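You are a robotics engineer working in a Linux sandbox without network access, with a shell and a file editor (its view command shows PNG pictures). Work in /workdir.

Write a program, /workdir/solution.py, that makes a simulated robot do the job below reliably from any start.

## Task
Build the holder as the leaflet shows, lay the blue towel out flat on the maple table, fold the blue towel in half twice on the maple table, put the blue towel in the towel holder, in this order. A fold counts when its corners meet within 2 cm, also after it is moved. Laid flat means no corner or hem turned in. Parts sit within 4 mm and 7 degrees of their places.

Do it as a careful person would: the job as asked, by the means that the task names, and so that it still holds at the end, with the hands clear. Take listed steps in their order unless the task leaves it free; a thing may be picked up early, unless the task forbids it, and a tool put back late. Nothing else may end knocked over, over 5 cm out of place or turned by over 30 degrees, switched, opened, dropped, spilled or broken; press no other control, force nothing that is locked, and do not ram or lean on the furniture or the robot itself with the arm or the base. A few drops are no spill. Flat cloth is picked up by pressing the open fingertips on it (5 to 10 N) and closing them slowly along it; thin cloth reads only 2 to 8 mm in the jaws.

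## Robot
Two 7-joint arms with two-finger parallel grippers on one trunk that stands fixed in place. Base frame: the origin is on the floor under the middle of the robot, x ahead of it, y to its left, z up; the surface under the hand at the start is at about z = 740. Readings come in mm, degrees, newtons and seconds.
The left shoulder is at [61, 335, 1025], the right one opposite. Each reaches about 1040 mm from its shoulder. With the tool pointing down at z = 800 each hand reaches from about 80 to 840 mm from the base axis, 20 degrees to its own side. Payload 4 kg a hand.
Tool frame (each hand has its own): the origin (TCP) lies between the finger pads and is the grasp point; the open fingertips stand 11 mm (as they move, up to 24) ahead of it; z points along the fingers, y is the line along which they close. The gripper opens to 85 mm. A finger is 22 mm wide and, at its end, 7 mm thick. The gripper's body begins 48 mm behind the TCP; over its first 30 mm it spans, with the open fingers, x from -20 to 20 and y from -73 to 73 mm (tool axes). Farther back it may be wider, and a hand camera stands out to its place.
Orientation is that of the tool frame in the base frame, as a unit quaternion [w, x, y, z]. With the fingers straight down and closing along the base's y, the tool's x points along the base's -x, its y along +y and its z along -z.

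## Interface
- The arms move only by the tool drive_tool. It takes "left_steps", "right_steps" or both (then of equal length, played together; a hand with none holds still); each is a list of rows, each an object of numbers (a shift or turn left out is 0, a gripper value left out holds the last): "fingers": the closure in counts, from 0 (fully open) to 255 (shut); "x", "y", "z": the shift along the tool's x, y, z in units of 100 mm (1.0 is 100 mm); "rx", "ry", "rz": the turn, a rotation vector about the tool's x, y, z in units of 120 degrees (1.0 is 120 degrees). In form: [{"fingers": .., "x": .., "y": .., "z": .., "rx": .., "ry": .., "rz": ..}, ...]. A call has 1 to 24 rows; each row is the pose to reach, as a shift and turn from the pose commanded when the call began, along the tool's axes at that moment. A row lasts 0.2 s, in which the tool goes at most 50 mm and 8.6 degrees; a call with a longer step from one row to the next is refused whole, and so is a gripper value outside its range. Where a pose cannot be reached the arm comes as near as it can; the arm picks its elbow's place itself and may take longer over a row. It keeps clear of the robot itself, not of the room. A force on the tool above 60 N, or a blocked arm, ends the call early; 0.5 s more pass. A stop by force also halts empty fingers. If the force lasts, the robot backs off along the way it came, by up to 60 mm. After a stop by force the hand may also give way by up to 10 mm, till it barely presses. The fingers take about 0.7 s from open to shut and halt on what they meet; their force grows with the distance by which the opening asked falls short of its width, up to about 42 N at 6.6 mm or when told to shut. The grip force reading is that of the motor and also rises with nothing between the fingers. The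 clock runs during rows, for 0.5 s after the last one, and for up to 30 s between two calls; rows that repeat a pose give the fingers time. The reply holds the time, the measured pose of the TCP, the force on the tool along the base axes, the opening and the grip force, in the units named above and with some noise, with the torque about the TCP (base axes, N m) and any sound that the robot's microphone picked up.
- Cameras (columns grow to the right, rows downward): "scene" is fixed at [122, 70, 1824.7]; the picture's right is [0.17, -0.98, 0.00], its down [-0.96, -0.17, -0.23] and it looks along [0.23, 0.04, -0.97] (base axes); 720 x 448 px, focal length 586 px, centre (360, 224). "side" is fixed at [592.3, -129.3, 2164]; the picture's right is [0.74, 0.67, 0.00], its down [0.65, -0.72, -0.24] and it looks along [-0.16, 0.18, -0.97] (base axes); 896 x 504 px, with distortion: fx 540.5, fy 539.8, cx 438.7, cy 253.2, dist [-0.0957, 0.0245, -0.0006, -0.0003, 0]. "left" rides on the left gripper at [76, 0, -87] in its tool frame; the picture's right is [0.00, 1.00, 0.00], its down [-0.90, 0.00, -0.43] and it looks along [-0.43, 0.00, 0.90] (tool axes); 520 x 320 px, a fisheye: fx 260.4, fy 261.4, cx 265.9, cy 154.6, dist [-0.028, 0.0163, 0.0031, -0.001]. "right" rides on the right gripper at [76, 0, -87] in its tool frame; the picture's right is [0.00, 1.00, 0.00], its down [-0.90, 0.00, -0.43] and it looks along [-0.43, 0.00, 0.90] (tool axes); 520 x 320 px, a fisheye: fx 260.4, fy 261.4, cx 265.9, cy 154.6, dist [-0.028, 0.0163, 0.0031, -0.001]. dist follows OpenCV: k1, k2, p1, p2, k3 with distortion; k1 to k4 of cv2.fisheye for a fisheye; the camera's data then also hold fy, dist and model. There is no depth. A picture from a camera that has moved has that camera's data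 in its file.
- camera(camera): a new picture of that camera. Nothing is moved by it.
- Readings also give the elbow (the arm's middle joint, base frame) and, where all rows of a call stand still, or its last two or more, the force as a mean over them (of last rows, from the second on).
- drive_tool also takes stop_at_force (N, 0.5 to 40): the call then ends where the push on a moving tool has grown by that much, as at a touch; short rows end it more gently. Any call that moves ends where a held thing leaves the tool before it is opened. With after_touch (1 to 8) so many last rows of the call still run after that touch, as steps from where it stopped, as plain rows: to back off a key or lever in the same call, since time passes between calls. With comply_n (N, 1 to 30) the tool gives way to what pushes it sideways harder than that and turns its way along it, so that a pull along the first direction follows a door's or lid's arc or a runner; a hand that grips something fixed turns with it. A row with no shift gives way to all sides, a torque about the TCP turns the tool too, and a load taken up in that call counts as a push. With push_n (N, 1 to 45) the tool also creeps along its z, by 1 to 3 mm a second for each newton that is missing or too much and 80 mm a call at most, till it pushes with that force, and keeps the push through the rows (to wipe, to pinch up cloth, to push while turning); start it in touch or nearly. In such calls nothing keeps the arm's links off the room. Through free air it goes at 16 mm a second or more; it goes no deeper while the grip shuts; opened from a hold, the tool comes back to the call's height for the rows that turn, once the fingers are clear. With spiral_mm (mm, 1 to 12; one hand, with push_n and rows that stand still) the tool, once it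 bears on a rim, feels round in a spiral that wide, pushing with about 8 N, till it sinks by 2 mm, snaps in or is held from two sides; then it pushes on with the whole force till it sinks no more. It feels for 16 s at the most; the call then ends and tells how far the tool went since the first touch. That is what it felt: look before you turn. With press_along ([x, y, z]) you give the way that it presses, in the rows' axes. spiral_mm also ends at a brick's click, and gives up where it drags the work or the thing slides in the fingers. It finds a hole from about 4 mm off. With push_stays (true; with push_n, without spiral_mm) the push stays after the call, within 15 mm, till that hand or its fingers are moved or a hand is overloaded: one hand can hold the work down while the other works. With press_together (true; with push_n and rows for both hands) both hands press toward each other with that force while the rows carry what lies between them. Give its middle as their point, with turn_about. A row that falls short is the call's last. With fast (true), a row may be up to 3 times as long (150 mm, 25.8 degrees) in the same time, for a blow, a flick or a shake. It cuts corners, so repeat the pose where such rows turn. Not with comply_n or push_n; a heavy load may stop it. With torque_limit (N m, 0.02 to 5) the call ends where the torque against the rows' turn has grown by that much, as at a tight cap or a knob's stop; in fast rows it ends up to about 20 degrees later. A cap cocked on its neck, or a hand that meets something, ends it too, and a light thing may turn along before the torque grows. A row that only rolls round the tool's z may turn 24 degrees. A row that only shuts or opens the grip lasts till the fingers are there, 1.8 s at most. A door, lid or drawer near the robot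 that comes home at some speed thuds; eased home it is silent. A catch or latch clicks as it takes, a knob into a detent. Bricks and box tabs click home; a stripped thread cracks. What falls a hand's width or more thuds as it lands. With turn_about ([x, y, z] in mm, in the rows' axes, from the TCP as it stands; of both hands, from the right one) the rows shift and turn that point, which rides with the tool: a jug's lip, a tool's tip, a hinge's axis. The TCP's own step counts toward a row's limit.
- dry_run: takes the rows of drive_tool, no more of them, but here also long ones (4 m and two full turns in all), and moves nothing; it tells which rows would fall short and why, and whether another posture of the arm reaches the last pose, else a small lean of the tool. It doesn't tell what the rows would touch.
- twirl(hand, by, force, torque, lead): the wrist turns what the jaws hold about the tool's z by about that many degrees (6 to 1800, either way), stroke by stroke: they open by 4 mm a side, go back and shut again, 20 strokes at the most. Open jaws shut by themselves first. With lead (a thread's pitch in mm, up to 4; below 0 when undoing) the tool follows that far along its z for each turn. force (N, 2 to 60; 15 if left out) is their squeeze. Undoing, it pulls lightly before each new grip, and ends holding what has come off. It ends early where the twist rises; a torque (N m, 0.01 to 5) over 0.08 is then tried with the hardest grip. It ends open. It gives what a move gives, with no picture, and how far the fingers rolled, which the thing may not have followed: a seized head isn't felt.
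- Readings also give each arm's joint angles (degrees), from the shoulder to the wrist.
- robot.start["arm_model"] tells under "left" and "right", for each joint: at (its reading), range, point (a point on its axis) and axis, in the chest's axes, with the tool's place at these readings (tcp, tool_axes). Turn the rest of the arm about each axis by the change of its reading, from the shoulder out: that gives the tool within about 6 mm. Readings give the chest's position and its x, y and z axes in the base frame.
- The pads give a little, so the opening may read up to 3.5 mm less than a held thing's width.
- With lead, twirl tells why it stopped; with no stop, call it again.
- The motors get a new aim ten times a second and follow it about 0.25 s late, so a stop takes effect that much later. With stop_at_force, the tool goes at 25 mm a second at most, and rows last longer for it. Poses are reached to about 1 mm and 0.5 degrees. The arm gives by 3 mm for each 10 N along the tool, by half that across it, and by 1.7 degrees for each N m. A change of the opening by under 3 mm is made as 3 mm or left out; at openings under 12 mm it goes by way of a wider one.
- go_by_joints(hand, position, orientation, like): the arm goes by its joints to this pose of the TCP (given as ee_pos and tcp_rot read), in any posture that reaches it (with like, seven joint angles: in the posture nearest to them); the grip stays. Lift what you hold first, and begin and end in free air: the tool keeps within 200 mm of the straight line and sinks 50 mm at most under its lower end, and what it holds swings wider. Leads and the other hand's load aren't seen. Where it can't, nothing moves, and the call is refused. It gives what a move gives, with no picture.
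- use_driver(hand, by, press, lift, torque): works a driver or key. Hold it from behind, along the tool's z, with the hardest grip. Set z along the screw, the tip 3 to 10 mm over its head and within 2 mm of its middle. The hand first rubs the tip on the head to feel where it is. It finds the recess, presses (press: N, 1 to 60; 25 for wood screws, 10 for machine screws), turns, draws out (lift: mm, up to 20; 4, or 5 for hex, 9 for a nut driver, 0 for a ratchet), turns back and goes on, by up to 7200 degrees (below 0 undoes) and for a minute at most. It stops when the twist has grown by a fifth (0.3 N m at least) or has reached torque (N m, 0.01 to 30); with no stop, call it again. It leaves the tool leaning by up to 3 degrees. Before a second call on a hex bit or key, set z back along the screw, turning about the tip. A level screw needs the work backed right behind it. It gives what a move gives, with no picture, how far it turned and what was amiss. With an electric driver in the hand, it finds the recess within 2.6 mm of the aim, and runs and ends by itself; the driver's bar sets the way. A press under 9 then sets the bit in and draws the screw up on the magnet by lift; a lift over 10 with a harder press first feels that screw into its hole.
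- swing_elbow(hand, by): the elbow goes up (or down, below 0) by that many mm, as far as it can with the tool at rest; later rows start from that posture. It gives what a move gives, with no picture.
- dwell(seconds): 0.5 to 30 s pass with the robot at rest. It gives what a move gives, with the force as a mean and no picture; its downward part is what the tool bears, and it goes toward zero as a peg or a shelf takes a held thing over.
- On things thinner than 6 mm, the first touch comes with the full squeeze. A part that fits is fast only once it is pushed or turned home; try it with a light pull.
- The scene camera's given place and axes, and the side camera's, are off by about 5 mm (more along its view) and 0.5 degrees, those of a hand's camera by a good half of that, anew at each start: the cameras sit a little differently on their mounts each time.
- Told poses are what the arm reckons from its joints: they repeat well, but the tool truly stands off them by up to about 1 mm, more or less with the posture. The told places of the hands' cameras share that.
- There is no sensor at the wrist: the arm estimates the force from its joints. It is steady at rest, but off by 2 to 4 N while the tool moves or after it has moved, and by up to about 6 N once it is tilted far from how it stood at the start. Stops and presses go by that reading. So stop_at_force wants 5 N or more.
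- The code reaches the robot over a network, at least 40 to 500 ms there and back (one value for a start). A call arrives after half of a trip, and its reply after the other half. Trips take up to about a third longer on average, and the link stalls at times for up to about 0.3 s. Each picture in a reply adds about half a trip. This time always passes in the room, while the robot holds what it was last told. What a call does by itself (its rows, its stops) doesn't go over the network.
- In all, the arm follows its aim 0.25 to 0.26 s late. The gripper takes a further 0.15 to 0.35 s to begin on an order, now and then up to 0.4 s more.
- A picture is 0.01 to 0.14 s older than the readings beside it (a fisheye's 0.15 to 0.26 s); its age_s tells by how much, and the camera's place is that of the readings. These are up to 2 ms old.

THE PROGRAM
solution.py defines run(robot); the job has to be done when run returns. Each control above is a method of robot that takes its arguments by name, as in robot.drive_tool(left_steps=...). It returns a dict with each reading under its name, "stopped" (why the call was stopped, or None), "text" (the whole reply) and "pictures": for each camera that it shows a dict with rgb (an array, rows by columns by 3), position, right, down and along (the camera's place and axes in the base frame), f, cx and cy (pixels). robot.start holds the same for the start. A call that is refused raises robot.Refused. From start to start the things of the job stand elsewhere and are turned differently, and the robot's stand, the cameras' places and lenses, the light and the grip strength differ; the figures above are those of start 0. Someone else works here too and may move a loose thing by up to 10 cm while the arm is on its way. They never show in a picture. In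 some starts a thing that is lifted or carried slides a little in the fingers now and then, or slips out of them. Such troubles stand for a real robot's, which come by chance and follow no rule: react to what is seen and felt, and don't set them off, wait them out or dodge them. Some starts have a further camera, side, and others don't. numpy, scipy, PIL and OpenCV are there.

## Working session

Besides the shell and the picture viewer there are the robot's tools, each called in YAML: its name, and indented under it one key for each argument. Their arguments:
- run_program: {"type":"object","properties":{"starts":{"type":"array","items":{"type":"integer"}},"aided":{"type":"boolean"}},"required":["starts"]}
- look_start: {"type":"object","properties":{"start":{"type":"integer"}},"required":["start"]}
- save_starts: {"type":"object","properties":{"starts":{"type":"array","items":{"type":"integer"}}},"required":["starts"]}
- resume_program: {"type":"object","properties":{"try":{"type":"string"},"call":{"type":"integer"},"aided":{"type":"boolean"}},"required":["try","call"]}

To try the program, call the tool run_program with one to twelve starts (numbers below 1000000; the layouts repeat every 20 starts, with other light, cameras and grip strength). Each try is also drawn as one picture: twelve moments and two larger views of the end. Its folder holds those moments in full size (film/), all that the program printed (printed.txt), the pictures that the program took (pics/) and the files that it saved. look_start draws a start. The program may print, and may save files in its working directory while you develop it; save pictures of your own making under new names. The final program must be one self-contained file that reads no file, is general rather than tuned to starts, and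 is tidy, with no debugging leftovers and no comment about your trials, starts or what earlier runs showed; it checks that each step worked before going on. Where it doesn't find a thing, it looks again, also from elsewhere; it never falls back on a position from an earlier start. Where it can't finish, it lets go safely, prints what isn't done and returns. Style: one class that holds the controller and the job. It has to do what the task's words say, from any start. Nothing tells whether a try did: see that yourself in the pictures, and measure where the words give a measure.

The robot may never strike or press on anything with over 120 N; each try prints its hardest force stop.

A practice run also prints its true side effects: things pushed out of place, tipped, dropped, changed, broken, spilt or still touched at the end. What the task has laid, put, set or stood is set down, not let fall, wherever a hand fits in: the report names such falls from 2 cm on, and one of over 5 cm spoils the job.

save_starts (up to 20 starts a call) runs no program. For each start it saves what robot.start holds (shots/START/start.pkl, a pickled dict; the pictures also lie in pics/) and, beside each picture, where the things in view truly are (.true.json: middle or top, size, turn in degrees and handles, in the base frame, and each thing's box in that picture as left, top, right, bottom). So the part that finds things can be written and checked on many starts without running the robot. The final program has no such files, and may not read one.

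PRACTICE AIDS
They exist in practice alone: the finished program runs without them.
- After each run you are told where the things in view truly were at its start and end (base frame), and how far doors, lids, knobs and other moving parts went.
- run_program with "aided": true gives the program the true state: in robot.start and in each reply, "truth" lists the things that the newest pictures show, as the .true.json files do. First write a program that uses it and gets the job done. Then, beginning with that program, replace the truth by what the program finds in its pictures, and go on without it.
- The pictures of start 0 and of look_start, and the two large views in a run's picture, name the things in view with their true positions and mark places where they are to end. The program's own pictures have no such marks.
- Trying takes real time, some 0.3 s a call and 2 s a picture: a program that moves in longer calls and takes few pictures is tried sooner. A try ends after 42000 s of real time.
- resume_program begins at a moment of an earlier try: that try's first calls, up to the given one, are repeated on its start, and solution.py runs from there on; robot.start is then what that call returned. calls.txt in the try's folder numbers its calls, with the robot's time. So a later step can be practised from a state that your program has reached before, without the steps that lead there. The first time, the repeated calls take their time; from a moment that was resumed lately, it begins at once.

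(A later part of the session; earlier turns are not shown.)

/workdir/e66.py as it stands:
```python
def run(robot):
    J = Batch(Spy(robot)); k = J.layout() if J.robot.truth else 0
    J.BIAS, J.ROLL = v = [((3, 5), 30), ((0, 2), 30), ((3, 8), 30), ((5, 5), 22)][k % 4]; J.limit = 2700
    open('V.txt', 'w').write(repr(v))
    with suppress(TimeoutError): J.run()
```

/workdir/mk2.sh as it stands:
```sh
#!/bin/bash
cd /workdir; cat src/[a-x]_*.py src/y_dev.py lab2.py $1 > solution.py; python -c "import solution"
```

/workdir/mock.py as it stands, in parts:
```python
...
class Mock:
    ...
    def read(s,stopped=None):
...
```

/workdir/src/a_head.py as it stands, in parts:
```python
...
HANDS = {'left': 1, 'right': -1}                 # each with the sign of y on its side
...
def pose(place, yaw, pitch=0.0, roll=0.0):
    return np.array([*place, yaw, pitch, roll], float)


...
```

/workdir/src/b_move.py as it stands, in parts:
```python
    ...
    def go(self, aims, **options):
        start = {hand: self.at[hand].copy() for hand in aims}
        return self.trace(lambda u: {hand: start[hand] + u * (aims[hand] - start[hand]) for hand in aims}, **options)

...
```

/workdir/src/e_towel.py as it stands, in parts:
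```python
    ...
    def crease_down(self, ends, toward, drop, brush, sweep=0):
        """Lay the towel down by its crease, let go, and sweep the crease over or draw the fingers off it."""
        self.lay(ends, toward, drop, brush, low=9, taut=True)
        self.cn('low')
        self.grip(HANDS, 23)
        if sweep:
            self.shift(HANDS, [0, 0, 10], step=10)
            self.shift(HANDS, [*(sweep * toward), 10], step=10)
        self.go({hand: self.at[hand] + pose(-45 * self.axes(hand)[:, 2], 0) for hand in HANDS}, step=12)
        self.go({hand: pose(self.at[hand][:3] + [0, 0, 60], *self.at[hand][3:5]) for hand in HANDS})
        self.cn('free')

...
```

```bash
cd /workdir && python - <<'E'
p='src/e_towel.py'; s=open(p).read()
a="self.go({hand: pose(self.at[hand][:3] + [0, 0, 60], *self.at[hand][3:5]) for hand in HANDS})"
assert a in s
s=s.replace(a,"self.go({hand: pose(self.at[hand][:3] + [0, 0, 60], self.at[hand][3], self.at[hand][4] / 2) for hand in HANDS})")
open(p,'w').write(s)
E
./mk2.sh e66.py && python mock.py 13 17 2>&1 | tail -5
```

```text
13 t 357 calls 174 pics 49    MOCK lean left 0 [327. 280. 924.] 149
17 t 356 calls 174 pics 49    MOCK lean left 1 [328. 247. 924.] 149
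```

run_program:
  starts: [412,413,414,415,416,417,418,419,420,421,422,423]
  aided: true

```text
start 412: the program ran to its end; ended at 762 s after 380 calls; force stops 0; side effects: none; picture: runs/089_start412/film.png
truly, at the start (base frame, mm): towel holder middle [376.0, -229.0, 749.0], turned -81.0 degrees; side slat middle [381.0, 508.0, 782.0], turned -91.0 degrees; side slat middle [380.0, 468.0, 782.0], turned -91.0 degrees; cross slat middle [380.0, 428.0, 786.0], turned -91.0 degrees; blue towel middle [382.0, 136.0, 761.0], its own corners [[458.0, 46.0, 741.0], [402.0, 133.0, 741.0], [352.0, 297.0, 741.0], [470.0, 141.0, 741.0]], 27% lying open; maple table top [585.0, 120.0, 740.0], turned -90.0 degrees; towel holder top [358.0, -232.0, 759.0], turned -81.0 degrees; slat board middle [380.0, 468.0, 754.0], turned -91.0 degrees; towel holder leaflet middle [707.0, 120.0, 873.0], turned -88.0 degrees
truly, at the end (base frame, mm): towel holder middle [377.0, -232.0, 749.0], turned -82.0 degrees; side slat middle [391.0, -329.0, 777.0], turned -82.0 degrees; side slat middle [363.0, -135.0, 777.0], turned -82.0 degrees; cross slat middle [486.0, -217.0, 793.0], turned -172.0 degrees; blue towel middle [356.0, 251.0, 750.0], its own corners [[279.0, 243.0, 741.0], [309.0, 90.0, 761.0], [516.0, 354.0, 751.0], [379.0, 238.0, 742.0]], 48% lying open; maple table top [585.0, 120.0, 740.0], turned -90.0 degrees; towel holder top [359.0, -234.0, 759.0], turned -82.0 degrees; towel holder leaflet middle [707.0, 120.0, 873.0], turned -88.0 degrees; slat board middle [380.0, 471.0, 754.0], turned -90.0 degrees

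start 413: the program ran to its end; ended at 755 s after 361 calls; force stops 0; side effects: none; picture: runs/089_start413/film.png
truly, at the start (base frame, mm): towel holder middle [407.0, -124.0, 749.0], turned -103.0 degrees; side slat middle [367.0, 609.0, 782.0], turned -94.0 degrees; side slat middle [364.0, 569.0, 782.0], turned -94.0 degrees; cross slat middle [361.0, 529.0, 786.0], turned -94.0 degrees; blue towel middle [382.0, 236.0, 761.0], its own corners [[458.0, 146.0, 741.0], [402.0, 233.0, 741.0], [352.0, 397.0, 741.0], [470.0, 241.0, 741.0]], 27% lying open; maple table top [585.0, 220.0, 740.0], turned -90.0 degrees; towel holder top [389.0, -120.0, 759.0], turned -103.0 degrees; slat board middle [364.0, 569.0, 754.0], turned -94.0 degrees; towel holder leaflet middle [692.0, 206.0, 873.0], turned -90.0 degrees
truly, at the end (base frame, mm): towel holder middle [410.0, -125.0, 749.0], turned -103.0 degrees; side slat middle [432.0, -30.0, 777.0], turned -103.0 degrees; side slat middle [388.0, -221.0, 777.0], turned -103.0 degrees; cross slat middle [517.0, -150.0, 793.0], turned 167.0 degrees; blue towel middle [414.0, 227.0, 742.0], its own corners [[549.0, 320.0, 742.0], [287.0, 319.0, 742.0], [280.0, 319.0, 744.0], [539.0, 327.0, 741.0]], 51% lying open; maple table top [585.0, 220.0, 740.0], turned -90.0 degrees; towel holder top [392.0, -121.0, 759.0], turned -103.0 degrees; towel holder leaflet middle [692.0, 206.0, 873.0], turned -90.0 degrees; slat board middle [364.0, 569.0, 754.0], turned -94.0 degrees

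start 414: the program ran to its end; ended at 707 s after 314 calls; force stops 0; side effects: none; picture: runs/089_start414/film.png
truly, at the start (base frame, mm): towel holder middle [355.0, -202.0, 749.0], turned -90.0 degrees; side slat middle [362.0, 506.0, 782.0], turned -94.0 degrees; side slat middle [359.0, 466.0, 782.0], turned -94.0 degrees; cross slat middle [356.0, 426.0, 786.0], turned -94.0 degrees; blue towel middle [382.0, 136.0, 761.0], its own corners [[458.0, 46.0, 741.0], [402.0, 133.0, 741.0], [352.0, 297.0, 741.0], [470.0, 141.0, 741.0]], 27% lying open; maple table top [585.0, 120.0, 740.0], turned -90.0 degrees; towel holder top [337.0, -202.0, 759.0], turned -90.0 degrees; towel holder leaflet middle [688.0, 108.0, 873.0], turned -99.0 degrees; slat board middle [359.0, 466.0, 754.0], turned -94.0 degrees
truly, at the end (base frame, mm): towel holder middle [357.0, -201.0, 749.0], turned -90.0 degrees; side slat middle [356.0, -299.0, 777.0], turned -90.0 degrees; side slat middle [357.0, -104.0, 777.0], turned -90.0 degrees; cross slat middle [467.0, -203.0, 793.0], turned 0.0 degrees; blue towel middle [314.0, 153.0, 750.0], its own corners [[291.0, -7.0, 741.0], [257.0, -55.0, 741.0], [265.0, 270.0, 741.0], [344.0, 329.0, 741.0]], 44% lying open; maple table top [585.0, 120.0, 740.0], turned -90.0 degrees; towel holder top [339.0, -201.0, 759.0], turned -90.0 degrees; towel holder leaflet middle [688.0, 108.0, 873.0], turned -99.0 degrees; slat board middle [359.0, 468.0, 754.0], turned -94.0 degrees

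start 415: the program ran to its end; ended at 718 s after 322 calls; force stops 0; side effects: none; picture: runs/089_start415/film.png
truly, at the start (base frame, mm): towel holder middle [367.0, -256.0, 749.0], turned -93.0 degrees; side slat middle [417.0, 450.0, 782.0], turned -102.0 degrees; side slat middle [409.0, 411.0, 782.0], turned -102.0 degrees; cross slat middle [401.0, 372.0, 786.0], turned -102.0 degrees; blue towel middle [382.0, 86.0, 761.0], its own corners [[458.0, -4.0, 741.0], [402.0, 83.0, 741.0], [352.0, 247.0, 741.0], [470.0, 91.0, 741.0]], 27% lying open; maple table top [585.0, 70.0, 740.0], turned -90.0 degrees; towel holder top [349.0, -256.0, 759.0], turned -93.0 degrees; slat board middle [409.0, 411.0, 754.0], turned -102.0 degrees; towel holder leaflet middle [714.0, 58.0, 873.0], turned -87.0 degrees
truly, at the end (base frame, mm): towel holder middle [369.0, -257.0, 749.0], turned -93.0 degrees; side slat middle [365.0, -355.0, 777.0], turned -93.0 degrees; side slat middle [373.0, -159.0, 777.0], turned -93.0 degrees; cross slat middle [479.0, -262.0, 793.0], turned 178.0 degrees; blue towel middle [380.0, 192.0, 752.0], its own corners [[324.0, 43.0, 745.0], [291.0, 232.0, 746.0], [315.0, 269.0, 741.0], [546.0, 274.0, 741.0]], 44% lying open; maple table top [585.0, 70.0, 740.0], turned -90.0 degrees; towel holder top [351.0, -256.0, 759.0], turned -93.0 degrees; towel holder leaflet middle [714.0, 58.0, 873.0], turned -87.0 degrees; slat board middle [409.0, 413.0, 754.0], turned -102.0 degrees

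start 416: the program ran to its end; ended at 732 s after 321 calls; force stops 0; side effects: none; picture: runs/089_start416/film.png
truly, at the start (base frame, mm): towel holder middle [393.0, -196.0, 749.0], turned -99.0 degrees; side slat middle [383.0, 506.0, 782.0], turned -89.0 degrees; side slat middle [384.0, 466.0, 782.0], turned -89.0 degrees; cross slat middle [385.0, 426.0, 786.0], turned -89.0 degrees; blue towel middle [382.0, 136.0, 761.0], its own corners [[458.0, 46.0, 741.0], [402.0, 133.0, 741.0], [352.0, 297.0, 741.0], [470.0, 141.0, 741.0]], 27% lying open; maple table top [585.0, 120.0, 740.0], turned -90.0 degrees; towel holder top [375.0, -194.0, 759.0], turned -99.0 degrees; slat board middle [384.0, 466.0, 754.0], turned -89.0 degrees; towel holder leaflet middle [693.0, 110.0, 873.0], turned -94.0 degrees
truly, at the end (base frame, mm): towel holder middle [394.0, -199.0, 749.0], turned -99.0 degrees; side slat middle [379.0, -296.0, 777.0], turned -99.0 degrees; side slat middle [410.0, -102.0, 777.0], turned -99.0 degrees; cross slat middle [503.0, -218.0, 793.0], turned 171.0 degrees; blue towel middle [417.0, 152.0, 743.0], its own corners [[548.0, 248.0, 744.0], [275.0, 238.0, 743.0], [306.0, 247.0, 746.0], [532.0, 259.0, 742.0]], 50% lying open; maple table top [585.0, 120.0, 740.0], turned -90.0 degrees; towel holder top [377.0, -196.0, 759.0], turned -99.0 degrees; towel holder leaflet middle [693.0, 110.0, 873.0], turned -94.0 degrees; slat board middle [384.0, 468.0, 754.0], turned -88.0 degrees

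start 417: the program ran to its end; ended at 621 s after 280 calls; force stops 0; side effects: none; picture: runs/089_start417/film.png
truly, at the start (base frame, mm): towel holder middle [375.0, -128.0, 749.0], turned -90.0 degrees; side slat middle [372.0, 607.0, 782.0], turned -89.0 degrees; side slat middle [372.0, 567.0, 782.0], turned -89.0 degrees; cross slat middle [373.0, 527.0, 786.0], turned -89.0 degrees; blue towel middle [382.0, 236.0, 761.0], its own corners [[458.0, 146.0, 741.0], [402.0, 233.0, 741.0], [352.0, 397.0, 741.0], [470.0, 241.0, 741.0]], 27% lying open; maple table top [585.0, 220.0, 740.0], turned -90.0 degrees; towel holder top [357.0, -128.0, 759.0], turned -90.0 degrees; slat board middle [372.0, 567.0, 754.0], turned -89.0 degrees; towel holder leaflet middle [686.0, 215.0, 873.0], turned -86.0 degrees
truly, at the end (base frame, mm): towel holder middle [375.0, -128.0, 749.0], turned -90.0 degrees; side slat middle [376.0, -31.0, 777.0], turned -90.0 degrees; side slat middle [375.0, -228.0, 777.0], turned -90.0 degrees; cross slat middle [486.0, -130.0, 793.0], turned 180.0 degrees; blue towel middle [353.0, -120.0, 763.0], its own corners [[259.0, -50.0, 763.0], [262.0, -57.0, 760.0], [259.0, -65.0, 760.0], [263.0, -51.0, 766.0]], 28% lying open; maple table top [585.0, 220.0, 740.0], turned -90.0 degrees; towel holder top [357.0, -128.0, 759.0], turned -90.0 degrees; slat board middle [372.0, 567.0, 754.0], turned -89.0 degrees

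start 418: the program ran to its end; ended at 634 s after 333 calls; force stops 0; side effects: none; picture: runs/089_start418/film.png
truly, at the start (base frame, mm): towel holder middle [354.0, -227.0, 749.0], turned -94.0 degrees; side slat middle [403.0, 502.0, 782.0], turned -100.0 degrees; side slat middle [396.0, 462.0, 782.0], turned -100.0 degrees; cross slat middle [389.0, 423.0, 786.0], turned -100.0 degrees; blue towel middle [382.0, 136.0, 761.0], its own corners [[458.0, 46.0, 741.0], [402.0, 133.0, 741.0], [352.0, 297.0, 741.0], [470.0, 141.0, 741.0]], 27% lying open; maple table top [585.0, 120.0, 740.0], turned -90.0 degrees; towel holder top [336.0, -226.0, 759.0], turned -94.0 degrees; slat board middle [396.0, 462.0, 754.0], turned -100.0 degrees; towel holder leaflet middle [701.0, 141.0, 873.0], turned -87.0 degrees
truly, at the end (base frame, mm): towel holder middle [354.0, -228.0, 749.0], turned -94.0 degrees; side slat middle [347.0, -325.0, 777.0], turned -94.0 degrees; side slat middle [360.0, -130.0, 777.0], turned -94.0 degrees; cross slat middle [463.0, -235.0, 793.0], turned -4.0 degrees; blue towel middle [450.0, 161.0, 745.0], its own corners [[500.0, 173.0, 741.0], [412.0, 279.0, 741.0], [401.0, 310.0, 749.0], [521.0, 164.0, 741.0]], 45% lying open; maple table top [585.0, 120.0, 740.0], turned -90.0 degrees; towel holder top [336.0, -226.0, 759.0], turned -94.0 degrees; towel holder leaflet middle [701.0, 141.0, 873.0], turned -87.0 degrees; slat board middle [396.0, 462.0, 754.0], turned -100.0 degrees

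start 419: the program ran to its end; ended at 682 s after 348 calls; force stops 0; side effects: none; picture: runs/089_start419/film.png
truly, at the start (base frame, mm): towel holder middle [386.0, -159.0, 749.0], turned -91.0 degrees; side slat middle [380.0, 559.0, 782.0], turned -82.0 degrees; side slat middle [385.0, 520.0, 782.0], turned -82.0 degrees; cross slat middle [391.0, 480.0, 786.0], turned -82.0 degrees; blue towel middle [382.0, 186.0, 761.0], its own corners [[458.0, 96.0, 741.0], [402.0, 183.0, 741.0], [352.0, 347.0, 741.0], [470.0, 191.0, 741.0]], 27% lying open; maple table top [585.0, 170.0, 740.0], turned -90.0 degrees; towel holder top [368.0, -158.0, 759.0], turned -91.0 degrees; slat board middle [385.0, 520.0, 754.0], turned -82.0 degrees; towel holder leaflet middle [693.0, 176.0, 873.0], turned -95.0 degrees
truly, at the end (base frame, mm): towel holder middle [390.0, -155.0, 749.0], turned -90.0 degrees; side slat middle [389.0, -253.0, 777.0], turned -90.0 degrees; side slat middle [390.0, -57.0, 777.0], turned -90.0 degrees; cross slat middle [499.0, -156.0, 793.0], turned 0.0 degrees; blue towel middle [407.0, 198.0, 742.0], its own corners [[549.0, 11.0, 741.0], [309.0, 37.0, 744.0], [271.0, 396.0, 743.0], [543.0, 386.0, 741.0]], 97% lying open; maple table top [585.0, 170.0, 740.0], turned -90.0 degrees; towel holder top [372.0, -155.0, 759.0], turned -90.0 degrees; towel holder leaflet middle [693.0, 176.0, 873.0], turned -95.0 degrees; slat board middle [385.0, 523.0, 754.0], turned -82.0 degrees

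start 420: the program ran to its end; ended at 758 s after 356 calls; force stops 0; side effects: none; picture: runs/089_start420/film.png
truly, at the start (base frame, mm): towel holder middle [388.0, -210.0, 749.0], turned -78.0 degrees; side slat middle [363.0, 501.0, 782.0], turned -94.0 degrees; side slat middle [360.0, 462.0, 782.0], turned -94.0 degrees; cross slat middle [357.0, 422.0, 786.0], turned -94.0 degrees; blue towel middle [382.0, 136.0, 761.0], its own corners [[458.0, 46.0, 741.0], [402.0, 133.0, 741.0], [352.0, 297.0, 741.0], [470.0, 141.0, 741.0]], 27% lying open; maple table top [585.0, 120.0, 740.0], turned -90.0 degrees; towel holder top [370.0, -214.0, 759.0], turned -78.0 degrees; slat board middle [360.0, 462.0, 754.0], turned -94.0 degrees; towel holder leaflet middle [696.0, 138.0, 873.0], turned -88.0 degrees
truly, at the end (base frame, mm): towel holder middle [390.0, -211.0, 749.0], turned -78.0 degrees; side slat middle [410.0, -307.0, 777.0], turned -78.0 degrees; side slat middle [370.0, -115.0, 777.0], turned -79.0 degrees; cross slat middle [498.0, -190.0, 793.0], turned 12.0 degrees; blue towel middle [432.0, 264.0, 750.0], its own corners [[532.0, 341.0, 766.0], [491.0, 147.0, 744.0], [255.0, 329.0, 741.0], [512.0, 378.0, 741.0]], 40% lying open; maple table top [585.0, 120.0, 740.0], turned -90.0 degrees; towel holder top [372.0, -215.0, 759.0], turned -78.0 degrees; towel holder leaflet middle [696.0, 138.0, 873.0], turned -88.0 degrees; slat board middle [360.0, 461.0, 754.0], turned -94.0 degrees

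start 421: the program ran to its end; ended at 667 s after 346 calls; force stops 0; side effects: none; picture: runs/089_start421/film.png
truly, at the start (base frame, mm): towel holder middle [401.0, -213.0, 749.0], turned -108.0 degrees; side slat middle [402.0, 501.0, 782.0], turned -97.0 degrees; side slat middle [397.0, 461.0, 782.0], turned -97.0 degrees; cross slat middle [392.0, 422.0, 786.0], turned -97.0 degrees; blue towel middle [382.0, 136.0, 761.0], its own corners [[458.0, 46.0, 741.0], [402.0, 133.0, 741.0], [352.0, 297.0, 741.0], [470.0, 141.0, 741.0]], 27% lying open; maple table top [585.0, 120.0, 740.0], turned -90.0 degrees; towel holder top [384.0, -208.0, 759.0], turned -108.0 degrees; slat board middle [397.0, 461.0, 754.0], turned -97.0 degrees
truly, at the end (base frame, mm): towel holder middle [402.0, -211.0, 749.0], turned -107.0 degrees; side slat middle [373.0, -306.0, 777.0], turned -107.0 degrees; side slat middle [431.0, -118.0, 777.0], turned -107.0 degrees; cross slat middle [507.0, -245.0, 793.0], turned -17.0 degrees; blue towel middle [418.0, 114.0, 760.0], its own corners [[490.0, 155.0, 741.0], [505.0, 79.0, 741.0], [349.0, 140.0, 741.0], [425.0, 127.0, 763.0]], 20% lying open; maple table top [585.0, 120.0, 740.0], turned -90.0 degrees; towel holder top [385.0, -206.0, 759.0], turned -107.0 degrees; slat board middle [397.0, 462.0, 754.0], turned -97.0 degrees; towel holder leaflet middle [716.0, 137.0, 873.0], turned -93.0 degrees

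start 422: the program ran to its end; ended at 725 s after 328 calls; force stops 0; side effects: none; picture: runs/089_start422/film.png
truly, at the start (base frame, mm): towel holder middle [371.0, -204.0, 749.0], turned -99.0 degrees; side slat middle [383.0, 508.0, 782.0], turned -76.0 degrees; side slat middle [392.0, 469.0, 782.0], turned -76.0 degrees; cross slat middle [402.0, 430.0, 786.0], turned -76.0 degrees; blue towel middle [382.0, 136.0, 761.0], its own corners [[458.0, 46.0, 741.0], [402.0, 133.0, 741.0], [352.0, 297.0, 741.0], [470.0, 141.0, 741.0]], 27% lying open; maple table top [585.0, 120.0, 740.0], turned -90.0 degrees; towel holder top [353.0, -201.0, 759.0], turned -99.0 degrees; slat board middle [392.0, 469.0, 754.0], turned -76.0 degrees; towel holder leaflet middle [717.0, 127.0, 873.0], turned -93.0 degrees
truly, at the end (base frame, mm): towel holder middle [373.0, -204.0, 749.0], turned -99.0 degrees; side slat middle [358.0, -301.0, 777.0], turned -99.0 degrees; side slat middle [388.0, -107.0, 777.0], turned -99.0 degrees; cross slat middle [482.0, -221.0, 793.0], turned 171.0 degrees; blue towel middle [481.0, 134.0, 750.0], its own corners [[539.0, 148.0, 741.0], [529.0, 300.0, 741.0], [319.0, 204.0, 743.0], [572.0, 147.0, 749.0]], 37% lying open; maple table top [585.0, 120.0, 740.0], turned -90.0 degrees; towel holder top [355.0, -201.0, 759.0], turned -99.0 degrees; towel holder leaflet middle [717.0, 127.0, 873.0], turned -93.0 degrees; slat board middle [392.0, 470.0, 754.0], turned -76.0 degrees

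start 423: the program ran to its end; ended at 724 s after 355 calls; force stops 0; side effects: none; picture: runs/089_start423/film.png
truly, at the start (base frame, mm): towel holder middle [382.0, -221.0, 749.0], turned -105.0 degrees; side slat middle [395.0, 502.0, 782.0], turned -90.0 degrees; side slat middle [395.0, 462.0, 782.0], turned -90.0 degrees; cross slat middle [396.0, 422.0, 786.0], turned -90.0 degrees; blue towel middle [382.0, 136.0, 761.0], its own corners [[458.0, 46.0, 741.0], [402.0, 133.0, 741.0], [352.0, 297.0, 741.0], [470.0, 141.0, 741.0]], 27% lying open; maple table top [585.0, 120.0, 740.0], turned -90.0 degrees; towel holder top [364.0, -216.0, 759.0], turned -105.0 degrees; slat board middle [395.0, 462.0, 754.0], turned -90.0 degrees; towel holder leaflet middle [701.0, 96.0, 873.0], turned -98.0 degrees
truly, at the end (base frame, mm): towel holder middle [383.0, -221.0, 749.0], turned -105.0 degrees; side slat middle [358.0, -316.0, 777.0], turned -105.0 degrees; side slat middle [409.0, -127.0, 777.0], turned -105.0 degrees; cross slat middle [489.0, -251.0, 793.0], turned 165.0 degrees; blue towel middle [426.0, 260.0, 749.0], its own corners [[558.0, 333.0, 741.0], [475.0, 229.0, 741.0], [306.0, 391.0, 752.0], [547.0, 347.0, 741.0]], 43% lying open; maple table top [585.0, 120.0, 740.0], turned -90.0 degrees; towel holder top [366.0, -217.0, 759.0], turned -105.0 degrees; towel holder leaflet middle [701.0, 96.0, 873.0], turned -98.0 degrees; slat board middle [395.0, 463.0, 754.0], turned -90.0 degrees
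```

```bash
cd /workdir && cat nd.py && python nd.py 89
```

```text
import sys,glob,numpy as np
run=int(sys.argv[1]); only=sys.argv[2:]
f=lambda v:','.join(str(int(round(x))) for x in v)
for d in sorted(glob.glob(f'runs/{run:03d}_start*')):
    if only and d[-3:] not in only: continue
    try: N=[eval(l) for l in open(d+'/note.txt')]
    except FileNotFoundError: print(d[-3:],'no notes'); continue
    o=[d[-3:]+' '+open(d+'/V.txt').read().replace("'",'').replace(' ','')]
    for tag,calls,c,w,top,ex in N:
        if tag in('closed','hung','low') or tag[1:] in ('low','over'): continue
        if c is None: o.append(tag+'?'); continue
        c=np.array(c); M=max(np.linalg.norm(a-b) for a in c for b in c); d0=c-c[0]
        if tag in('pic','pre'): continue
        if tag=='var': o.append(str(ex).replace(' ','')); continue
        ex=f' {ex[0]}|{f(ex[1])}' if ex else ''
        if tag=='at1': o.append(f'\n  at1#{calls} D{np.linalg.norm(c[0]-c[2])-np.linalg.norm(c[1]-c[3]):.0f}{ex.split("|")[0]}')
        elif tag=='at2': o.append(f'at2 {f((c[3]-c[0])[:2])}/{f((c[2]-c[1])[:2])}{ex}')
        elif tag[1:]=='closed': o.append(f'w{w[0]}/{w[1]}')
        elif tag[1:]=='hung': o.append(f'h[{f(d0[1:,2])}]')
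        elif M<70: o.append(f'\n   {tag}#{calls} M{M:.0f} c1:{f(d0[1,:2])} c2:{f(d0[2,:2])} c3:{f(d0[3,:2])} t{top-740:.0f}{ex}')
        else: o.append(f'{tag}#{calls}{ex.split("|")[0]}')
    print(*o)
412 ((3,5),30) atO#178 38 atS#209 19 atO#221 19 
  at1#246 D3 6 at2 1,2/1,3 4|279,198,279,195 w4.5/3.6 h[3,7,6] 
   at4#287 M22 c1:4,-4 c2:-2,-22 c3:-4,-3 t18 5|196,139,199,141 w5.7/4.8 h[1,6,6] 
   4free#307 M17 c1:3,-6 c2:0,-17 c3:1,0 t37 
   at5#314 M17 c1:3,-6 c2:0,-17 c3:1,0 t37 13|201,143,199,142 
   atF#318 M17 c1:3,-6 c2:0,-17 c3:1,0 t37 3|208,119,205,117 atO#336 16 atO#372 36
413 ((0,2),30) atO#190 42 atO#221 12 
  at1#246 D11 5 at2 -1,1/1,3 2|279,195,276,196 w2.4/5.7 atO#285 5 atS#308 13 
  at1#320 D-3 5 at2 -9,8/-6,1 6|280,194,279,197 w2.7/3.5 atO#359 6
414 ((3,8),30) atO#145 37 atO#176 9 
  at1#201 D7 7 at2 2,2/-3,4 3|275,197,279,195 w4.4/3.2 h[5,3,3] 
   atO#242 M19 c1:-15,-6 c2:-15,-12 c3:-2,-4 t21 17|198,143,206,145 atO#276 64 atO#311 24
415 ((5,5),22) atO#143 39 atO#174 13 
  at1#199 D4 9 at2 2,0/2,1 3|277,195,278,196 w2.9/2.9 atO#238 14 atO#261 33 atO#296 21 atO#321 34
416 ((3,5),30) atO#151 39 atO#182 19 atO#207 11 atO#230 7 atO#259 10 
  at1#281 D5 4 at2 0,2/2,0 4|277,195,276,195 w2.4/2.4 atO#320 11
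417 ((0,2),30) atO#147 39 atO#178 23 
  at1#203 D7 6 at2 0,1/1,4 2|278,194,276,194 w4.5/3.6 h[5,9,9] 
   at4#245 M15 c1:3,-11 c2:4,-14 c3:-2,-6 t17 3|197,135,197,137 w5.3/4.5 h[3,7,6] 
   4free#265 M16 c1:3,-7 c2:0,-15 c3:4,-1 t37 
   at5#272 M16 c1:3,-7 c2:0,-15 c3:4,-1 t37 3|198,142,198,141
418 ((3,8),30) atO#148 34 atO#179 25 
  at1#204 D2 6 at2 -1,3/-1,1 3|276,196,280,196 w6.8/4.0 h[7,12,6] 
   at3#245 M30 c1:-19,-9 c2:-24,-17 c3:-3,-6 t17 13|198,144,207,143 w4.8/5.2 h[4,9,7] 
   at3#266 M32 c1:-22,-7 c2:-28,-16 c3:-3,-6 t18 13|200,147,208,144 w4.8/4.8 h[4,9,8] 
   atO#287 M32 c1:-21,-7 c2:-28,-15 c3:-3,-5 t18 13|200,145,208,144 atO#324 12
419 ((5,5),22) atO#167 39 atO#198 42 atO#223 24 atO#245 27 atO#270 20 atS#293 26 atS#305 27 atO#317 25 atS#348 24
420 ((3,5),30) atO#166 35 atO#197 23 atS#222 10 atS#234 9 atO#246 9 
  at1#268 D5 5 at2 0,0/1,-1 4|279,198,276,196 w2.8/3.9 atO#307 4 atO#330 27 atO#355 56
421 ((0,2),30) atO#156 39 atO#187 9 atS#212 10 
  at1#224 D-1 8 at2 -3,3/-3,2 5|279,196,276,198 w4.3/3.6 h[2,4,9] 
   at3#265 M12 c1:3,-7 c2:1,-12 c3:-6,-7 t20 7|198,138,198,139 w5.2/4.3 h[4,6,7] 
   at4#286 M12 c1:1,-5 c2:-1,-12 c3:-4,-7 t21 5|199,140,196,141 w5.2/4.0 h[3,5,7] 
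   4free#306 M16 c1:-4,-6 c2:-10,-12 c3:-2,-1 t37 
   at5#313 M16 c1:-4,-6 c2:-10,-12 c3:-2,-1 t37 15|202,145,201,141 
   atF#317 M16 c1:-4,-6 c2:-10,-12 c3:-2,-1 t37 2|213,112,208,111 atO#335 34
422 ((3,8),30) atO#141 41 atO#172 4 
  at1#197 D3 7 at2 0,2/1,0 4|277,198,279,195 w5.6/4.0 h[6,9,4] 
   at3#238 M32 c1:-21,-9 c2:-27,-17 c3:-2,-5 t18 13|205,144,207,143 w5.9/4.9 h[4,6,7] 
   at3#259 M32 c1:-23,-9 c2:-28,-14 c3:0,-6 t18 14|206,146,208,140 w5.6/4.9 h[3,7,8] 
   atO#280 M32 c1:-24,-6 c2:-29,-13 c3:0,-6 t18 13|207,149,208,140 atO#319 31
423 ((5,5),22) atO#166 41 atO#197 9 
  at1#222 D5 8 at2 0,0/0,2 4|276,198,277,196 w3.5/3.5 atO#261 5 atO#284 27 atO#319 36 atO#354 29
```

```bash
cd /workdir && cat e65.py; sed -n '/def fold_again/,/def lift_packet/p' old/src_1820/e_towel.py; python nd.py 88
```

```text
def run(robot):
    J = Batch(Spy(robot)); k = J.layout() if J.robot.truth else 0
    J.LIP, J.SPLAY, J.EDGE_IN = v = [(8, 20, 11.5), (11, 15, 12), (8, 28, 12), (9, -4, -4)][k % 4]
    J.BOTH_LAYERS = ONE_LAYER; J.LEAN, J.PIN = 24, 20; J.limit = 1350; J.assemble = not J.robot.truth
    open('V.txt', 'w').write(repr(v))
    with suppress(TimeoutError): J.run()
    def fold_again(self, towel):
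        """Fold the doubled towel in the same way, across the first fold."""
        a, b, c, d = towel.corners
        right, left = (striped_middle(towel, (near + far) / 2, unit(far - near)) for near, far in ((a, b), (d, c)))
        self.say(f'centre {right} {left} outline {(a + b) / 2} {(c + d) / 2}', [])
        grips, middle, turn = crease_grips(towel, right, left, (16, 15), (-180, -360), 6)
        self.pinch(placed(grips, middle, turn), None, *self.BOTH_LAYERS, (2.95, 2.0))
        self.shift(HANDS, [0, 0, 115], step=20)
        self.cn('hung')
        self.lay_packet(grips, middle[1])

    def lay_packet(self, grips, y):
        self.crease_down(placed(grips, np.array([435, y]), 90, 0, -20), heading(0), 138, 35)

    def lift_packet(self, towel):
392 (8,20,11.5) atO#30 40 atO#61 8 
  at1#86 D6 8 at2 -1,2/1,3 4|279,195,279,194 w6.3/4.5 h[4,8,10] 
   at4#127 M22 c1:0,-6 c2:2,-2 c3:19,5 t18 5|136,197,140,199 w6.3/3.9 h[5,10,5] 
   4free#147 M21 c1:5,-11 c2:4,-21 c3:-2,-3 t37 
   at5#154 M21 c1:5,-11 c2:4,-21 c3:-2,-3 t37 6|201,141,200,142
393 (11,15,12) atO#28 39 atO#59 15 
  at1#84 D7 6 at2 1,0/1,3 3|275,198,278,193 w5.5/4.0 h[4,8,8] 
   at4#125 M21 c1:0,-7 c2:2,-4 c3:17,4 t18 4|136,198,137,199 w5.5/4.8 h[5,10,4] 
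   4free#145 M20 c1:4,-13 c2:-2,-20 c3:-1,-3 t37 
   at5#152 M20 c1:4,-13 c2:-2,-20 c3:-1,-3 t37 3|201,141,198,139
394 (8,28,12) atO#28 38 atO#59 7 
  at1#84 D13 6 at2 -2,-2/-2,4 3|274,197,280,197 w5.2/3.5 h[4,4,9] 
   at4#125 M19 c1:0,-5 c2:0,1 c3:16,2 t18 4|134,198,139,201 w5.5/4.5 h[5,7,4] 
   4free#145 M19 c1:4,-11 c2:0,-19 c3:3,-1 t37 
   at5#152 M19 c1:4,-11 c2:0,-19 c3:3,-1 t37 5|201,141,196,142
395 (9,-4,-4) atO#28 39 atO#59 10 
  at1#84 D3 7 at2 3,0/3,3 4|278,196,278,194 w2.5/3.6 h[0,39,39] atO#126 64 atO#161 47
396 (8,20,11.5) atO#29 38 atO#60 10 
  at1#85 D12 5 at2 -1,3/-4,5 3|276,198,278,196 w6.0/3.6 h[4,2,8] 
   at4#127 M22 c1:1,-7 c2:-1,0 c3:19,4 t19 3|138,198,139,197 w6.0/4.0 h[4,5,5] 
   4free#147 M20 c1:4,-12 c2:-5,-19 c3:-1,-3 t38 
   at5#154 M20 c1:4,-12 c2:-5,-19 c3:-1,-3 t38 5|200,139,199,142
397 (11,15,12) atO#28 33 atO#59 16 
  at1#84 D8 8 at2 0,-1/1,4 4|278,195,278,197 w5.1/3.7 h[5,7,9] 
   at4#125 M17 c1:1,-5 c2:1,-1 c3:15,2 t17 3|136,196,138,198 w5.1/4.1 h[4,8,6] 
   4free#145 M19 c1:2,-15 c2:0,-19 c3:3,-2 t36 
   at5#152 M19 c1:2,-15 c2:0,-19 c3:3,-2 t36 3|199,140,195,140
398 (8,28,12) atO#32 43 atO#64 21 
  at1#89 D11 11 at2 2,0/2,0 7|275,197,280,195 w2.9/3.6 h[0,41,39] atO#130 59 atO#149 55 atO#170 65
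399 (9,-4,-4) atO#28 39 atO#59 6 
  at1#84 D7 6 at2 -2,1/-2,1 4|278,199,277,195 w3.9/3.6 h[2,6,24] 
   at3#125 M34 c1:-1,-8 c2:-1,-6 c3:29,6 t28 10|135,198,140,203 w3.9/3.9 h[2,8,20] 
   at4#146 M31 c1:-1,-8 c2:1,-7 c3:28,4 t28 6|136,198,139,203 w3.9/3.9 h[2,9,20] 
   4free#166 M20 c1:6,-9 c2:5,-19 c3:-2,-19 t36 
   at5#173 M20 c1:6,-9 c2:5,-19 c3:-2,-19 t36 5|197,137,203,153 
   atF#177 M20 c1:6,-9 c2:5,-19 c3:-2,-19 t36 8|204,147,209,162
400 (8,20,11.5) atO#28 38 atO#59 11 
  at1#84 D2 6 at2 1,2/-2,1 3|275,197,278,195 w4.7/4.0 h[3,6,9] 
   at4#125 M22 c1:0,-5 c2:1,-3 c3:18,7 t19 5|133,196,137,200 w6.1/4.0 h[3,9,5] 
   4free#145 M19 c1:10,-5 c2:7,-18 c3:-3,-3 t37 
   at5#152 M19 c1:10,-5 c2:7,-18 c3:-3,-3 t37 6|200,141,201,141
401 (11,15,12) atO#28 37 atO#59 28 
  at1#84 D4 5 at2 0,1/-2,1 4|274,198,278,196 w6.1/3.4 h[5,8,8] 
   at4#126 M21 c1:0,-5 c2:0,-3 c3:16,4 t18 3|136,200,137,199 w6.8/4.2 h[5,9,4] 
   4free#146 M17 c1:0,-13 c2:-4,-16 c3:0,-3 t37 
   at5#153 M17 c1:0,-13 c2:-4,-16 c3:0,-3 t37 4|200,140,198,141
402 (8,28,12) atO#28 36 atO#59 17 
  at1#84 D7 7 at2 -1,3/-2,4 7|277,197,275,194 w5.0/4.0 h[7,7,10] 
   at3#125 M24 c1:3,-9 c2:4,-5 c3:18,6 t20 6|137,198,140,199 w5.3/3.6 h[7,9,5] 
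   at4#146 M19 c1:4,-12 c2:5,-7 c3:10,1 t21 5|139,198,138,198 w5.6/3.6 h[8,11,5] 
   4free#166 M22 c1:3,-16 c2:-3,-22 c3:-1,-2 t36 
   at5#173 M22 c1:3,-16 c2:-3,-22 c3:-1,-2 t36 3|202,139,197,142
403 (9,-4,-4) atO#28 36 atO#59 6 atO#84 15 atO#109 18 atO#132 16 atO#157 17 atO#180 17
```

```bash
cd /workdir && for s in 412 413 420; do echo == $s; sed -n '/BUILT/,$p' runs/089_start$s/say.txt | cut -c1-220; done; cat lg.py pk.py off.py
```

```text
== 412
BUILT #173 t315(766) 
SEE p30 stray 38 gaps [38. 13. 35. 13.] sides [161. 236. 109. 225.] mid [385. 159.] | open 0.27 top 811 L 96 171 S 103 196 D 272 68 [[458,46,1],[402,133,1],[352,297,1],[470,141,1]] #178 t323(785) 
BEGIN O #178 t323(785) 
270.0 [362. 298.] 0.40 a-56 i-146 [468. 140.] 1.00 a114 i-156 #178 t323(785) 
gap 138 #195 t367(1107) stopped l: [ 328.5  153.8 1145.1] F[0.7, 0.4, 0.0] w2.4 r: [ 470.2  154.  1144.8] F[-2.0, -0.5, -1.3] w2.7
SEE p32 stray 19 gaps [12.  6.  7.  7.] sides [247. 395. 263. 371.] mid [392. 155.] | open 0.91 top 759 L 395 337 S 269 254 D 463 434 [[510,-51,1],[247,7,1],[267,343,6],[521,344,1]] #209 t400(1322) 
BEGIN S #209 t400(1322) 
SEE p34 stray 19 gaps [14.  6.  7.  7.] sides [247. 395. 263. 373.] mid [392. 155.] | open 0.91 top 759 L 395 337 S 268 254 D 463 434 [[510,-51,1],[248,7,1],[267,343,6],[521,344,1]] #221 t425(1397) 
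BEGIN O #221 t425(1397) 
390.0 [518. 340.] 0.74 a-90 i180 [506. -50.] 1.00 a84 i174 #221 t425(1397) 
gap 298 #230 t444(1505)  l: [ 399.6  302.3 1022.3] F[-1.6, -1.5, 0.4] w2.4 r: [ 400.2    4.7 1022. ] F[0.1, 0.8, 0.3] w2.7
SEE p36 stray 6 gaps [6. 1. 2. 5.] sides [272. 391. 277. 394.] mid [394. 158.] | open 1.0 top 748 L 392 389 S 271 272 D 477 474 [[530,-41,1],[259,-33,1],[265,356,5],[537,351,1]] #246 t474(1652) 
BEGIN 1 #246 t474(1652) 
askew 12 #246 t474(1652) 
SEE p38 stray 4 gaps [1. 1. 2. 4.] sides [279. 198. 279. 195.] mid [411. 114.] | open 0.52 top 748 L 3 5 S 276 276 D 275 277 [[549,209,1],[273,206,2],[274,209,6],[550,211,3]] #266 t527(1862) 
BEGIN 2 #266 t527(1862) 
centre [415.9  15.5] [414.5 211.8] outline [408.9  15.5] [411.4 211.8] ply 2.7 #266 t527(1862) 
SEE p41 stray 5 gaps [3. 0. 5. 4.] sides [196. 139. 199. 141.] mid [429.  94.] | open 0.26 top 758 L 5 19 S 6 19 D 22 8 [[335,164,2],[339,160,1],[333,142,1],[331,161,3]] #287 t574(2116) 
BEGIN 4 #287 t574(2116) 
base again [ 377.  -232.   749.5] 8.1 #299 t599(2286)  l: [ 257.8 -105.6  962. ] F[-0.8, 0.0, 0.9] w4.5 r: [416.7 -80.1 961.1] F[-0.8, 1.1, -0.6] w4.8
SEE p45 stray 13 gaps [0. 2. 2. 2.] sides [201. 143. 199. 142.] mid [ 357. -223.] | open 0.26 top 777 L 2 11 S 7 17 D 17 7 [[252,-166,21],[255,-172,20],[252,-183,20],[253,-166,23]] #314 t624(2419) 
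BEGIN 5 #314 t624(2419) 
SEE p47 stray 3 gaps [2. 1. 2. 0.] sides [208. 119. 205. 117.] mid [ 354. -264.] | open 0.26 top 777 L 2 11 S 7 17 D 17 7 [[252,-166,21],[255,-172,20],[252,-183,20],[253,-166,23]] #318 t630(2428) 
BEGIN F #318 t630(2428) 
SEE p49 stray 16 gaps [14.  6.  6. 16.] sides [101. 157. 135. 173.] mid [375. 108.] | open 0.19 top 797 L 12 72 S 75 137 D 141 75 [[338,166,1],[368,97,1],[355,26,1],[328,160,1]] #336 t677(2698) 
BEGIN O #336 t677(2698) 
270.0 [430. 192.] 1.00 a-90 i180 [376.   2.] 0.40 a74 i164 #336 t677(2698) 
gap 178 #357 t723(2926)  l: [ 311.   151.8 1144.7] F[0.9, 0.2, 0.3] w2.1 r: [ 489.3  150.9 1146.6] F[0.1, -0.6, -0.8] w2.7
SEE p51 stray 36 gaps [14. 36. 11. 23.] sides [144. 259. 318. 249.] mid [356. 230.] | open 0.48 top 783 L 100 336 S 157 180 D 262 165 [[279,243,1],[309,90,21],[516,354,11],[379,238,2]] #372 t761(3055) 
BEGIN O #372 t761(3055) 
== 413
BUILT #185 t331(794) 
SEE p37 stray 42 gaps [40. 12. 42. 14.] sides [159. 245. 109. 224.] mid [385. 258.] | open 0.27 top 811 L 96 171 S 103 196 D 272 68 [[458,146,1],[402,233,1],[352,397,1],[470,241,1]] #190 t340(815) 
BEGIN O #190 t340(815) 
270.0 [364. 398.] 0.40 a-57 i-147 [468. 240.] 1.00 a114 i-156 #190 t340(815) 
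gap 137 #207 t392(1218) stopped l: [ 328.4  257.8 1146.8] F[3.1, -0.5, 1.9] w2.7 r: [ 469.4  257.5 1145.6] F[-2.8, 0.1, -1.6] w2.7
SEE p39 stray 12 gaps [ 2.  1.  5. 12.] sides [221. 390. 248. 388.] mid [402. 260.] | open 0.84 top 769 L 395 364 S 186 254 D 450 424 [[515,58,1],[330,74,3],[267,433,1],[520,453,1]] #221 t427(1441) 
BEGIN O #221 t427(1441) 
390.0 [518. 448.] 0.81 a-90 i180 [514.  60.] 1.00 a84 i174 #221 t427(1441) 
gap 298 #230 t448(1542)  l: [ 399.7  405.8 1022.8] F[-2.6, -0.4, -0.6] w2.7 r: [ 401.2  108.3 1023.2] F[-1.1, 1.9, 0.4] w2.4
SEE p41 stray 5 gaps [4. 0. 3. 5.] sides [273. 389. 275. 393.] mid [393. 260.] | open 0.99 top 749 L 392 391 S 271 267 D 481 470 [[527,58,1],[256,72,1],[268,463,5],[535,450,1]] #246 t477(1677) 
BEGIN 1 #246 t477(1677) 
askew 12 #246 t477(1677) 
SEE p43 stray 2 gaps [1. 2. 2. 2.] sides [279. 195. 276. 196.] mid [409. 224.] | open 0.53 top 749 L 2 4 S 275 273 D 274 274 [[547,322,1],[272,317,3],[273,320,6],[546,323,2]] #266 t536(1935) 
BEGIN 2 #266 t536(1935) 
centre [413.6 126.1] [410.8 321.9] outline [409.7 126. ] [408.7 321.9] ply 2.7 #266 t536(1935) 
SLIPPED #275 t564(2107)  l: [410.1 308.7 738.9] F[-1.0, 1.0, 4.3] w64.0 r: [413.5 142.7 736.2] F[-0.8, 0.8, 4.9] w64.5
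SEE p45 stray 5 gaps [2. 3. 1. 5.] sides [278. 195. 273. 196.] mid [412. 224.] | open 0.51 top 750 L 4 7 S 272 264 D 267 269 [[547,326,1],[275,314,3],[280,319,5],[544,325,3]] #285 t580(2157) 
BEGIN O #285 t580(2157) 
270.0 [278. 318.] 0.98 a-0 i-90 [544. 324.] 1.00 a180 i-90 #285 t580(2157) 
gap 178 #294 t602(2284)  l: [ 312.6  258.3 1149.5] F[3.1, 1.4, 1.2] w2.4 r: [ 487.6  258.2 1145.8] F[-6.0, -1.4, -1.1] w2.4
SEE p47 stray 13 gaps [ 8. 13.  3.  4.] sides [276. 380. 274. 393.] mid [382. 257.] | open 0.98 top 760 L 359 387 S 268 269 D 442 476 [[498,85,1],[230,78,1],[269,463,1],[537,442,1]] #308 t633(2445) 
BEGIN S #308 t633(2445) 
SEE p49 stray 5 gaps [5. 3. 3. 4.] sides [275. 390. 274. 388.] mid [383. 255.] | open 0.99 top 748 L 393 387 S 272 269 D 473 476 [[501,51,1],[230,78,1],[269,463,1],[537,442,1]] #320 t655(2503) 
BEGIN 1 #320 t655(2503) 
askew -10 #320 t655(2503) 
SEE p51 stray 6 gaps [4. 2. 6. 3.] sides [280. 194. 279. 197.] mid [411. 223.] | open 0.51 top 755 L 12 6 S 275 272 D 281 266 [[555,315,1],[280,318,2],[274,319,4],[546,323,1]] #340 t705(2685) 
BEGIN 2 #340 t705(2685) 
centre [414.4 125. ] [410.4 320.7] outline [412.4 125. ] [411.2 320.8] ply 2.7 #340 t705(2685) 
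SLIPPED #349 t738(2910)  l: [411.7 306.  739. ] F[0.1, -0.4, 4.7] w64.5 r: [414.5 139.7 736.5] F[0.8, 1.8, 5.5] w64.0
SEE p53 stray 6 gaps [4. 4. 6. 2.] sides [279. 198. 269. 195.] mid [414. 223.] | open 0.51 top 754 L 12 7 S 262 259 D 269 252 [[549,320,2],[287,319,2],[280,319,4],[539,327,1]] #359 t754(2946) 
BEGIN O #359 t754(2946) 
== 420
BUILT #161 t301(706) 
SEE p33 stray 35 gaps [35. 14. 29. 15.] sides [160. 228. 115. 228.] mid [385. 158.] | open 0.27 top 811 L 96 171 S 103 196 D 272 68 [[458,46,1],[402,133,1],[352,297,1],[470,141,1]] #166 t309(725) 
BEGIN O #166 t309(725) 
270.0 [362. 298.] 0.40 a-55 i-145 [468. 144.] 1.00 a120 i-150 #166 t309(725) 
gap 138 #183 t360(1085) stopped l: [ 328.   161.5 1145.4] F[2.8, 0.1, 2.5] w2.8 r: [ 470.2  161.9 1144.7] F[-2.3, 1.7, -0.1] w3.2
SEE p35 stray 23 gaps [17. 13.  4.  3.] sides [253. 385. 186. 381.] mid [398. 154.] | open 0.78 top 782 L 353 350 S 258 193 D 390 442 [[498,-4,1],[240,5,1],[325,345,1],[518,348,1]] #197 t392(1285) 
BEGIN O #197 t392(1285) 
390.0 [518. 346.] 1.00 a-96 i174 [500. -20.] 1.00 a90 i180 #197 t392(1285) 
gap 284 #206 t413(1417) stopped l: [ 400.4  305.7 1022.9] F[-0.2, -4.1, 1.2] w3.2 r: [ 399.5   17.8 1024.1] F[1.5, 4.2, 0.9] w2.8
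SEE p37 stray 10 gaps [10.  0.  3. 10.] sides [269. 372. 277. 397.] mid [395. 154.] | open 0.97 top 757 L 361 386 S 260 269 D 450 464 [[526,-22,1],[267,-38,14],[269,348,1],[538,339,1]] #222 t442(1587) 
BEGIN S #222 t442(1587) 
SEE p39 stray 9 gaps [8. 0. 2. 9.] sides [270. 372. 277. 397.] mid [394. 154.] | open 0.97 top 757 L 361 386 S 263 269 D 450 466 [[526,-22,1],[264,-38,10],[269,348,1],[538,339,1]] #234 t468(1639) 
BEGIN S #234 t468(1639) 
SEE p41 stray 9 gaps [8. 1. 2. 9.] sides [269. 371. 279. 400.] mid [394. 155.] | open 0.98 top 757 L 359 390 S 265 274 D 455 467 [[527,-20,1],[263,-38,10],[265,352,1],[539,339,1]] #246 t492(1689) 
BEGIN O #246 t492(1689) 
390.0 [266. 348.] 0.99 a-90 i-0 [260. -38.] 1.00 a90 i0 #246 t492(1689) 
gap 285 #255 t513(1779) stopped l: [ 400.2  306.3 1022.3] F[-1.0, -3.6, 0.2] w3.7 r: [ 399.6   16.8 1023.3] F[0.8, 3.4, -1.0] w3.7
SEE p43 stray 5 gaps [1. 2. 3. 5.] sides [271. 393. 272. 393.] mid [400. 168.] | open 0.98 top 749 L 392 390 S 271 272 D 478 474 [[535,-31,1],[264,-26,3],[265,364,1],[537,361,2]] #268 t537(1896) 
BEGIN 1 #268 t537(1896) 
askew 12 #268 t537(1896) 
SEE p45 stray 4 gaps [2. 2. 4. 2.] sides [279. 198. 276. 196.] mid [409. 140.] | open 0.51 top 748 L 2 2 S 277 276 D 276 277 [[546,237,4],[269,235,1],[270,234,3],[546,237,6]] #288 t589(2119) 
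BEGIN 2 #288 t589(2119) 
centre [415.3  41.5] [412.  238.3] outline [409.4  41.5] [407.7 238.2] ply 2.8 #288 t589(2119) 
SLIPPED #297 t621(2336)  l: [413.5 226.1 738.5] F[0.1, 1.1, 4.3] w64.4 r: [415.7  58.2 736.2] F[0.8, 0.5, 5.7] w64.9
SEE p47 stray 4 gaps [2. 2. 4. 4.] sides [274. 196. 278. 195.] mid [414. 141.] | open 0.5 top 750 L 9 4 S 276 265 D 273 268 [[551,237,7],[275,234,1],[278,234,3],[543,240,7]] #307 t636(2383) 
BEGIN O #307 t636(2383) 
270.0 [278. 234.] 1.00 a-0 i-90 [548. 236.] 0.90 a180 i-90 #307 t636(2383) 
gap 178 #316 t660(2514)  l: [ 311.7  160.4 1146.3] F[0.4, -0.7, 0.8] w2.3 r: [ 487.7  160.8 1146.7] F[-1.0, 0.8, 0.3] w3.2
SEE p49 stray 27 gaps [19. 27.  8. 13.] sides [212. 167. 261. 191.] mid [399. 265.] | open 0.4 top 778 L 14 280 S 163 257 D 265 173 [[528,324,1],[483,167,4],[264,341,1],[521,336,3]] #330 t693(2668) 
BEGIN O #330 t693(2668) 
270.0 [266. 340.] 0.88 a12 i-78 [520. 338.] 0.40 a180 i-90 #330 t693(2669) 
gap 178 #341 t726(2850)  l: [ 311.8  161.3 1144.2] F[0.7, 0.6, 0.4] w2.3 r: [ 489.   160.9 1146. ] F[-0.9, -0.9, 0.5] w3.7
SEE p51 stray 56 gaps [56. 39. 12.  2.] sides [181. 222. 260. 224.] mid [420. 280.] | open 0.4 top 778 L 49 298 S 200 262 D 278 232 [[532,341,26],[491,147,4],[255,329,1],[512,378,1]] #355 t757(2987) 
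BEGIN O #355 t757(2987) 
import sys,re
t=open(f'runs/{sys.argv[1]}/log.txt').read(); a,b=int(sys.argv[2]),int(sys.argv[3]); hs=sys.argv[4:] or ['left','right']
for m in re.split(r'\n(?=#\d+ )',t):
    n=int(m.split()[0][1:])
    if a<=n<=b:
        L=m.split('\n'); g=lambda k:next((l.split(': ')[1].replace(' ','') for l in L if l.startswith(k)),'')
        ex=[l for l in L[1:] if l and not re.match(r'(left|right)_|chest',l)]
        print(L[0][:60],*[f"{h[0]}{g(h+'_ee_pos')} q{g(h+'_joint')} w{g(h+'_grip_w')}" for h in hs],' '.join(ex)[:170])
import pickle,sys,glob,cv2,numpy as np
def load(d,n): return pickle.load(open(glob.glob(f'{d}/p{n:03d}_*.pkl')[0],'rb'))
def crop(c,box,k): return cv2.resize(np.ascontiguousarray(c['rgb'][box[2]:box[3],box[0]:box[1],::-1]),None,fx=k,fy=k,interpolation=cv2.INTER_CUBIC)
def sheet(ims,cols,name):
    ims=ims+[0*ims[0]]*(-len(ims)%cols); cv2.imwrite(name,np.vstack([np.hstack(ims[i:i+cols]) for i in range(0,len(ims),cols)]))
import pickle,glob,re,numpy as np,importlib.util
sp=importlib.util.spec_from_file_location('sol','/workdir/solution.py'); S=importlib.util.module_from_spec(sp); sp.loader.exec_module(S)
def job(d):
    J=S.TowelJob.__new__(S.TowelJob); J.mount={h:np.array(m) for h,m in eval(open(d+'/mount.txt').read()).items()}; J.tint=dict.fromkeys(S.HANDS,(0,0.16,-0.35)); return J
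def sights(d):
    """(towel, true corners, views) for each see_towel of a try"""
    J=job(d); F=sorted(glob.glob(d+'/p*_seetowel.pkl'))
    for a,b in zip(F[::2],F[1::2]):
        P=[pickle.load(open(f,'rb')) for f in (a,b)]
        V=[J.develop(f.split('_')[-2],p) for f,p in zip((a,b),P)]
        T=[t for p in P for t in p.get('truth',[]) if t['name']=='blue towel']
        yield J.towel_in(V),(np.array(T[-1]['own_corners']) if T else None),V
```

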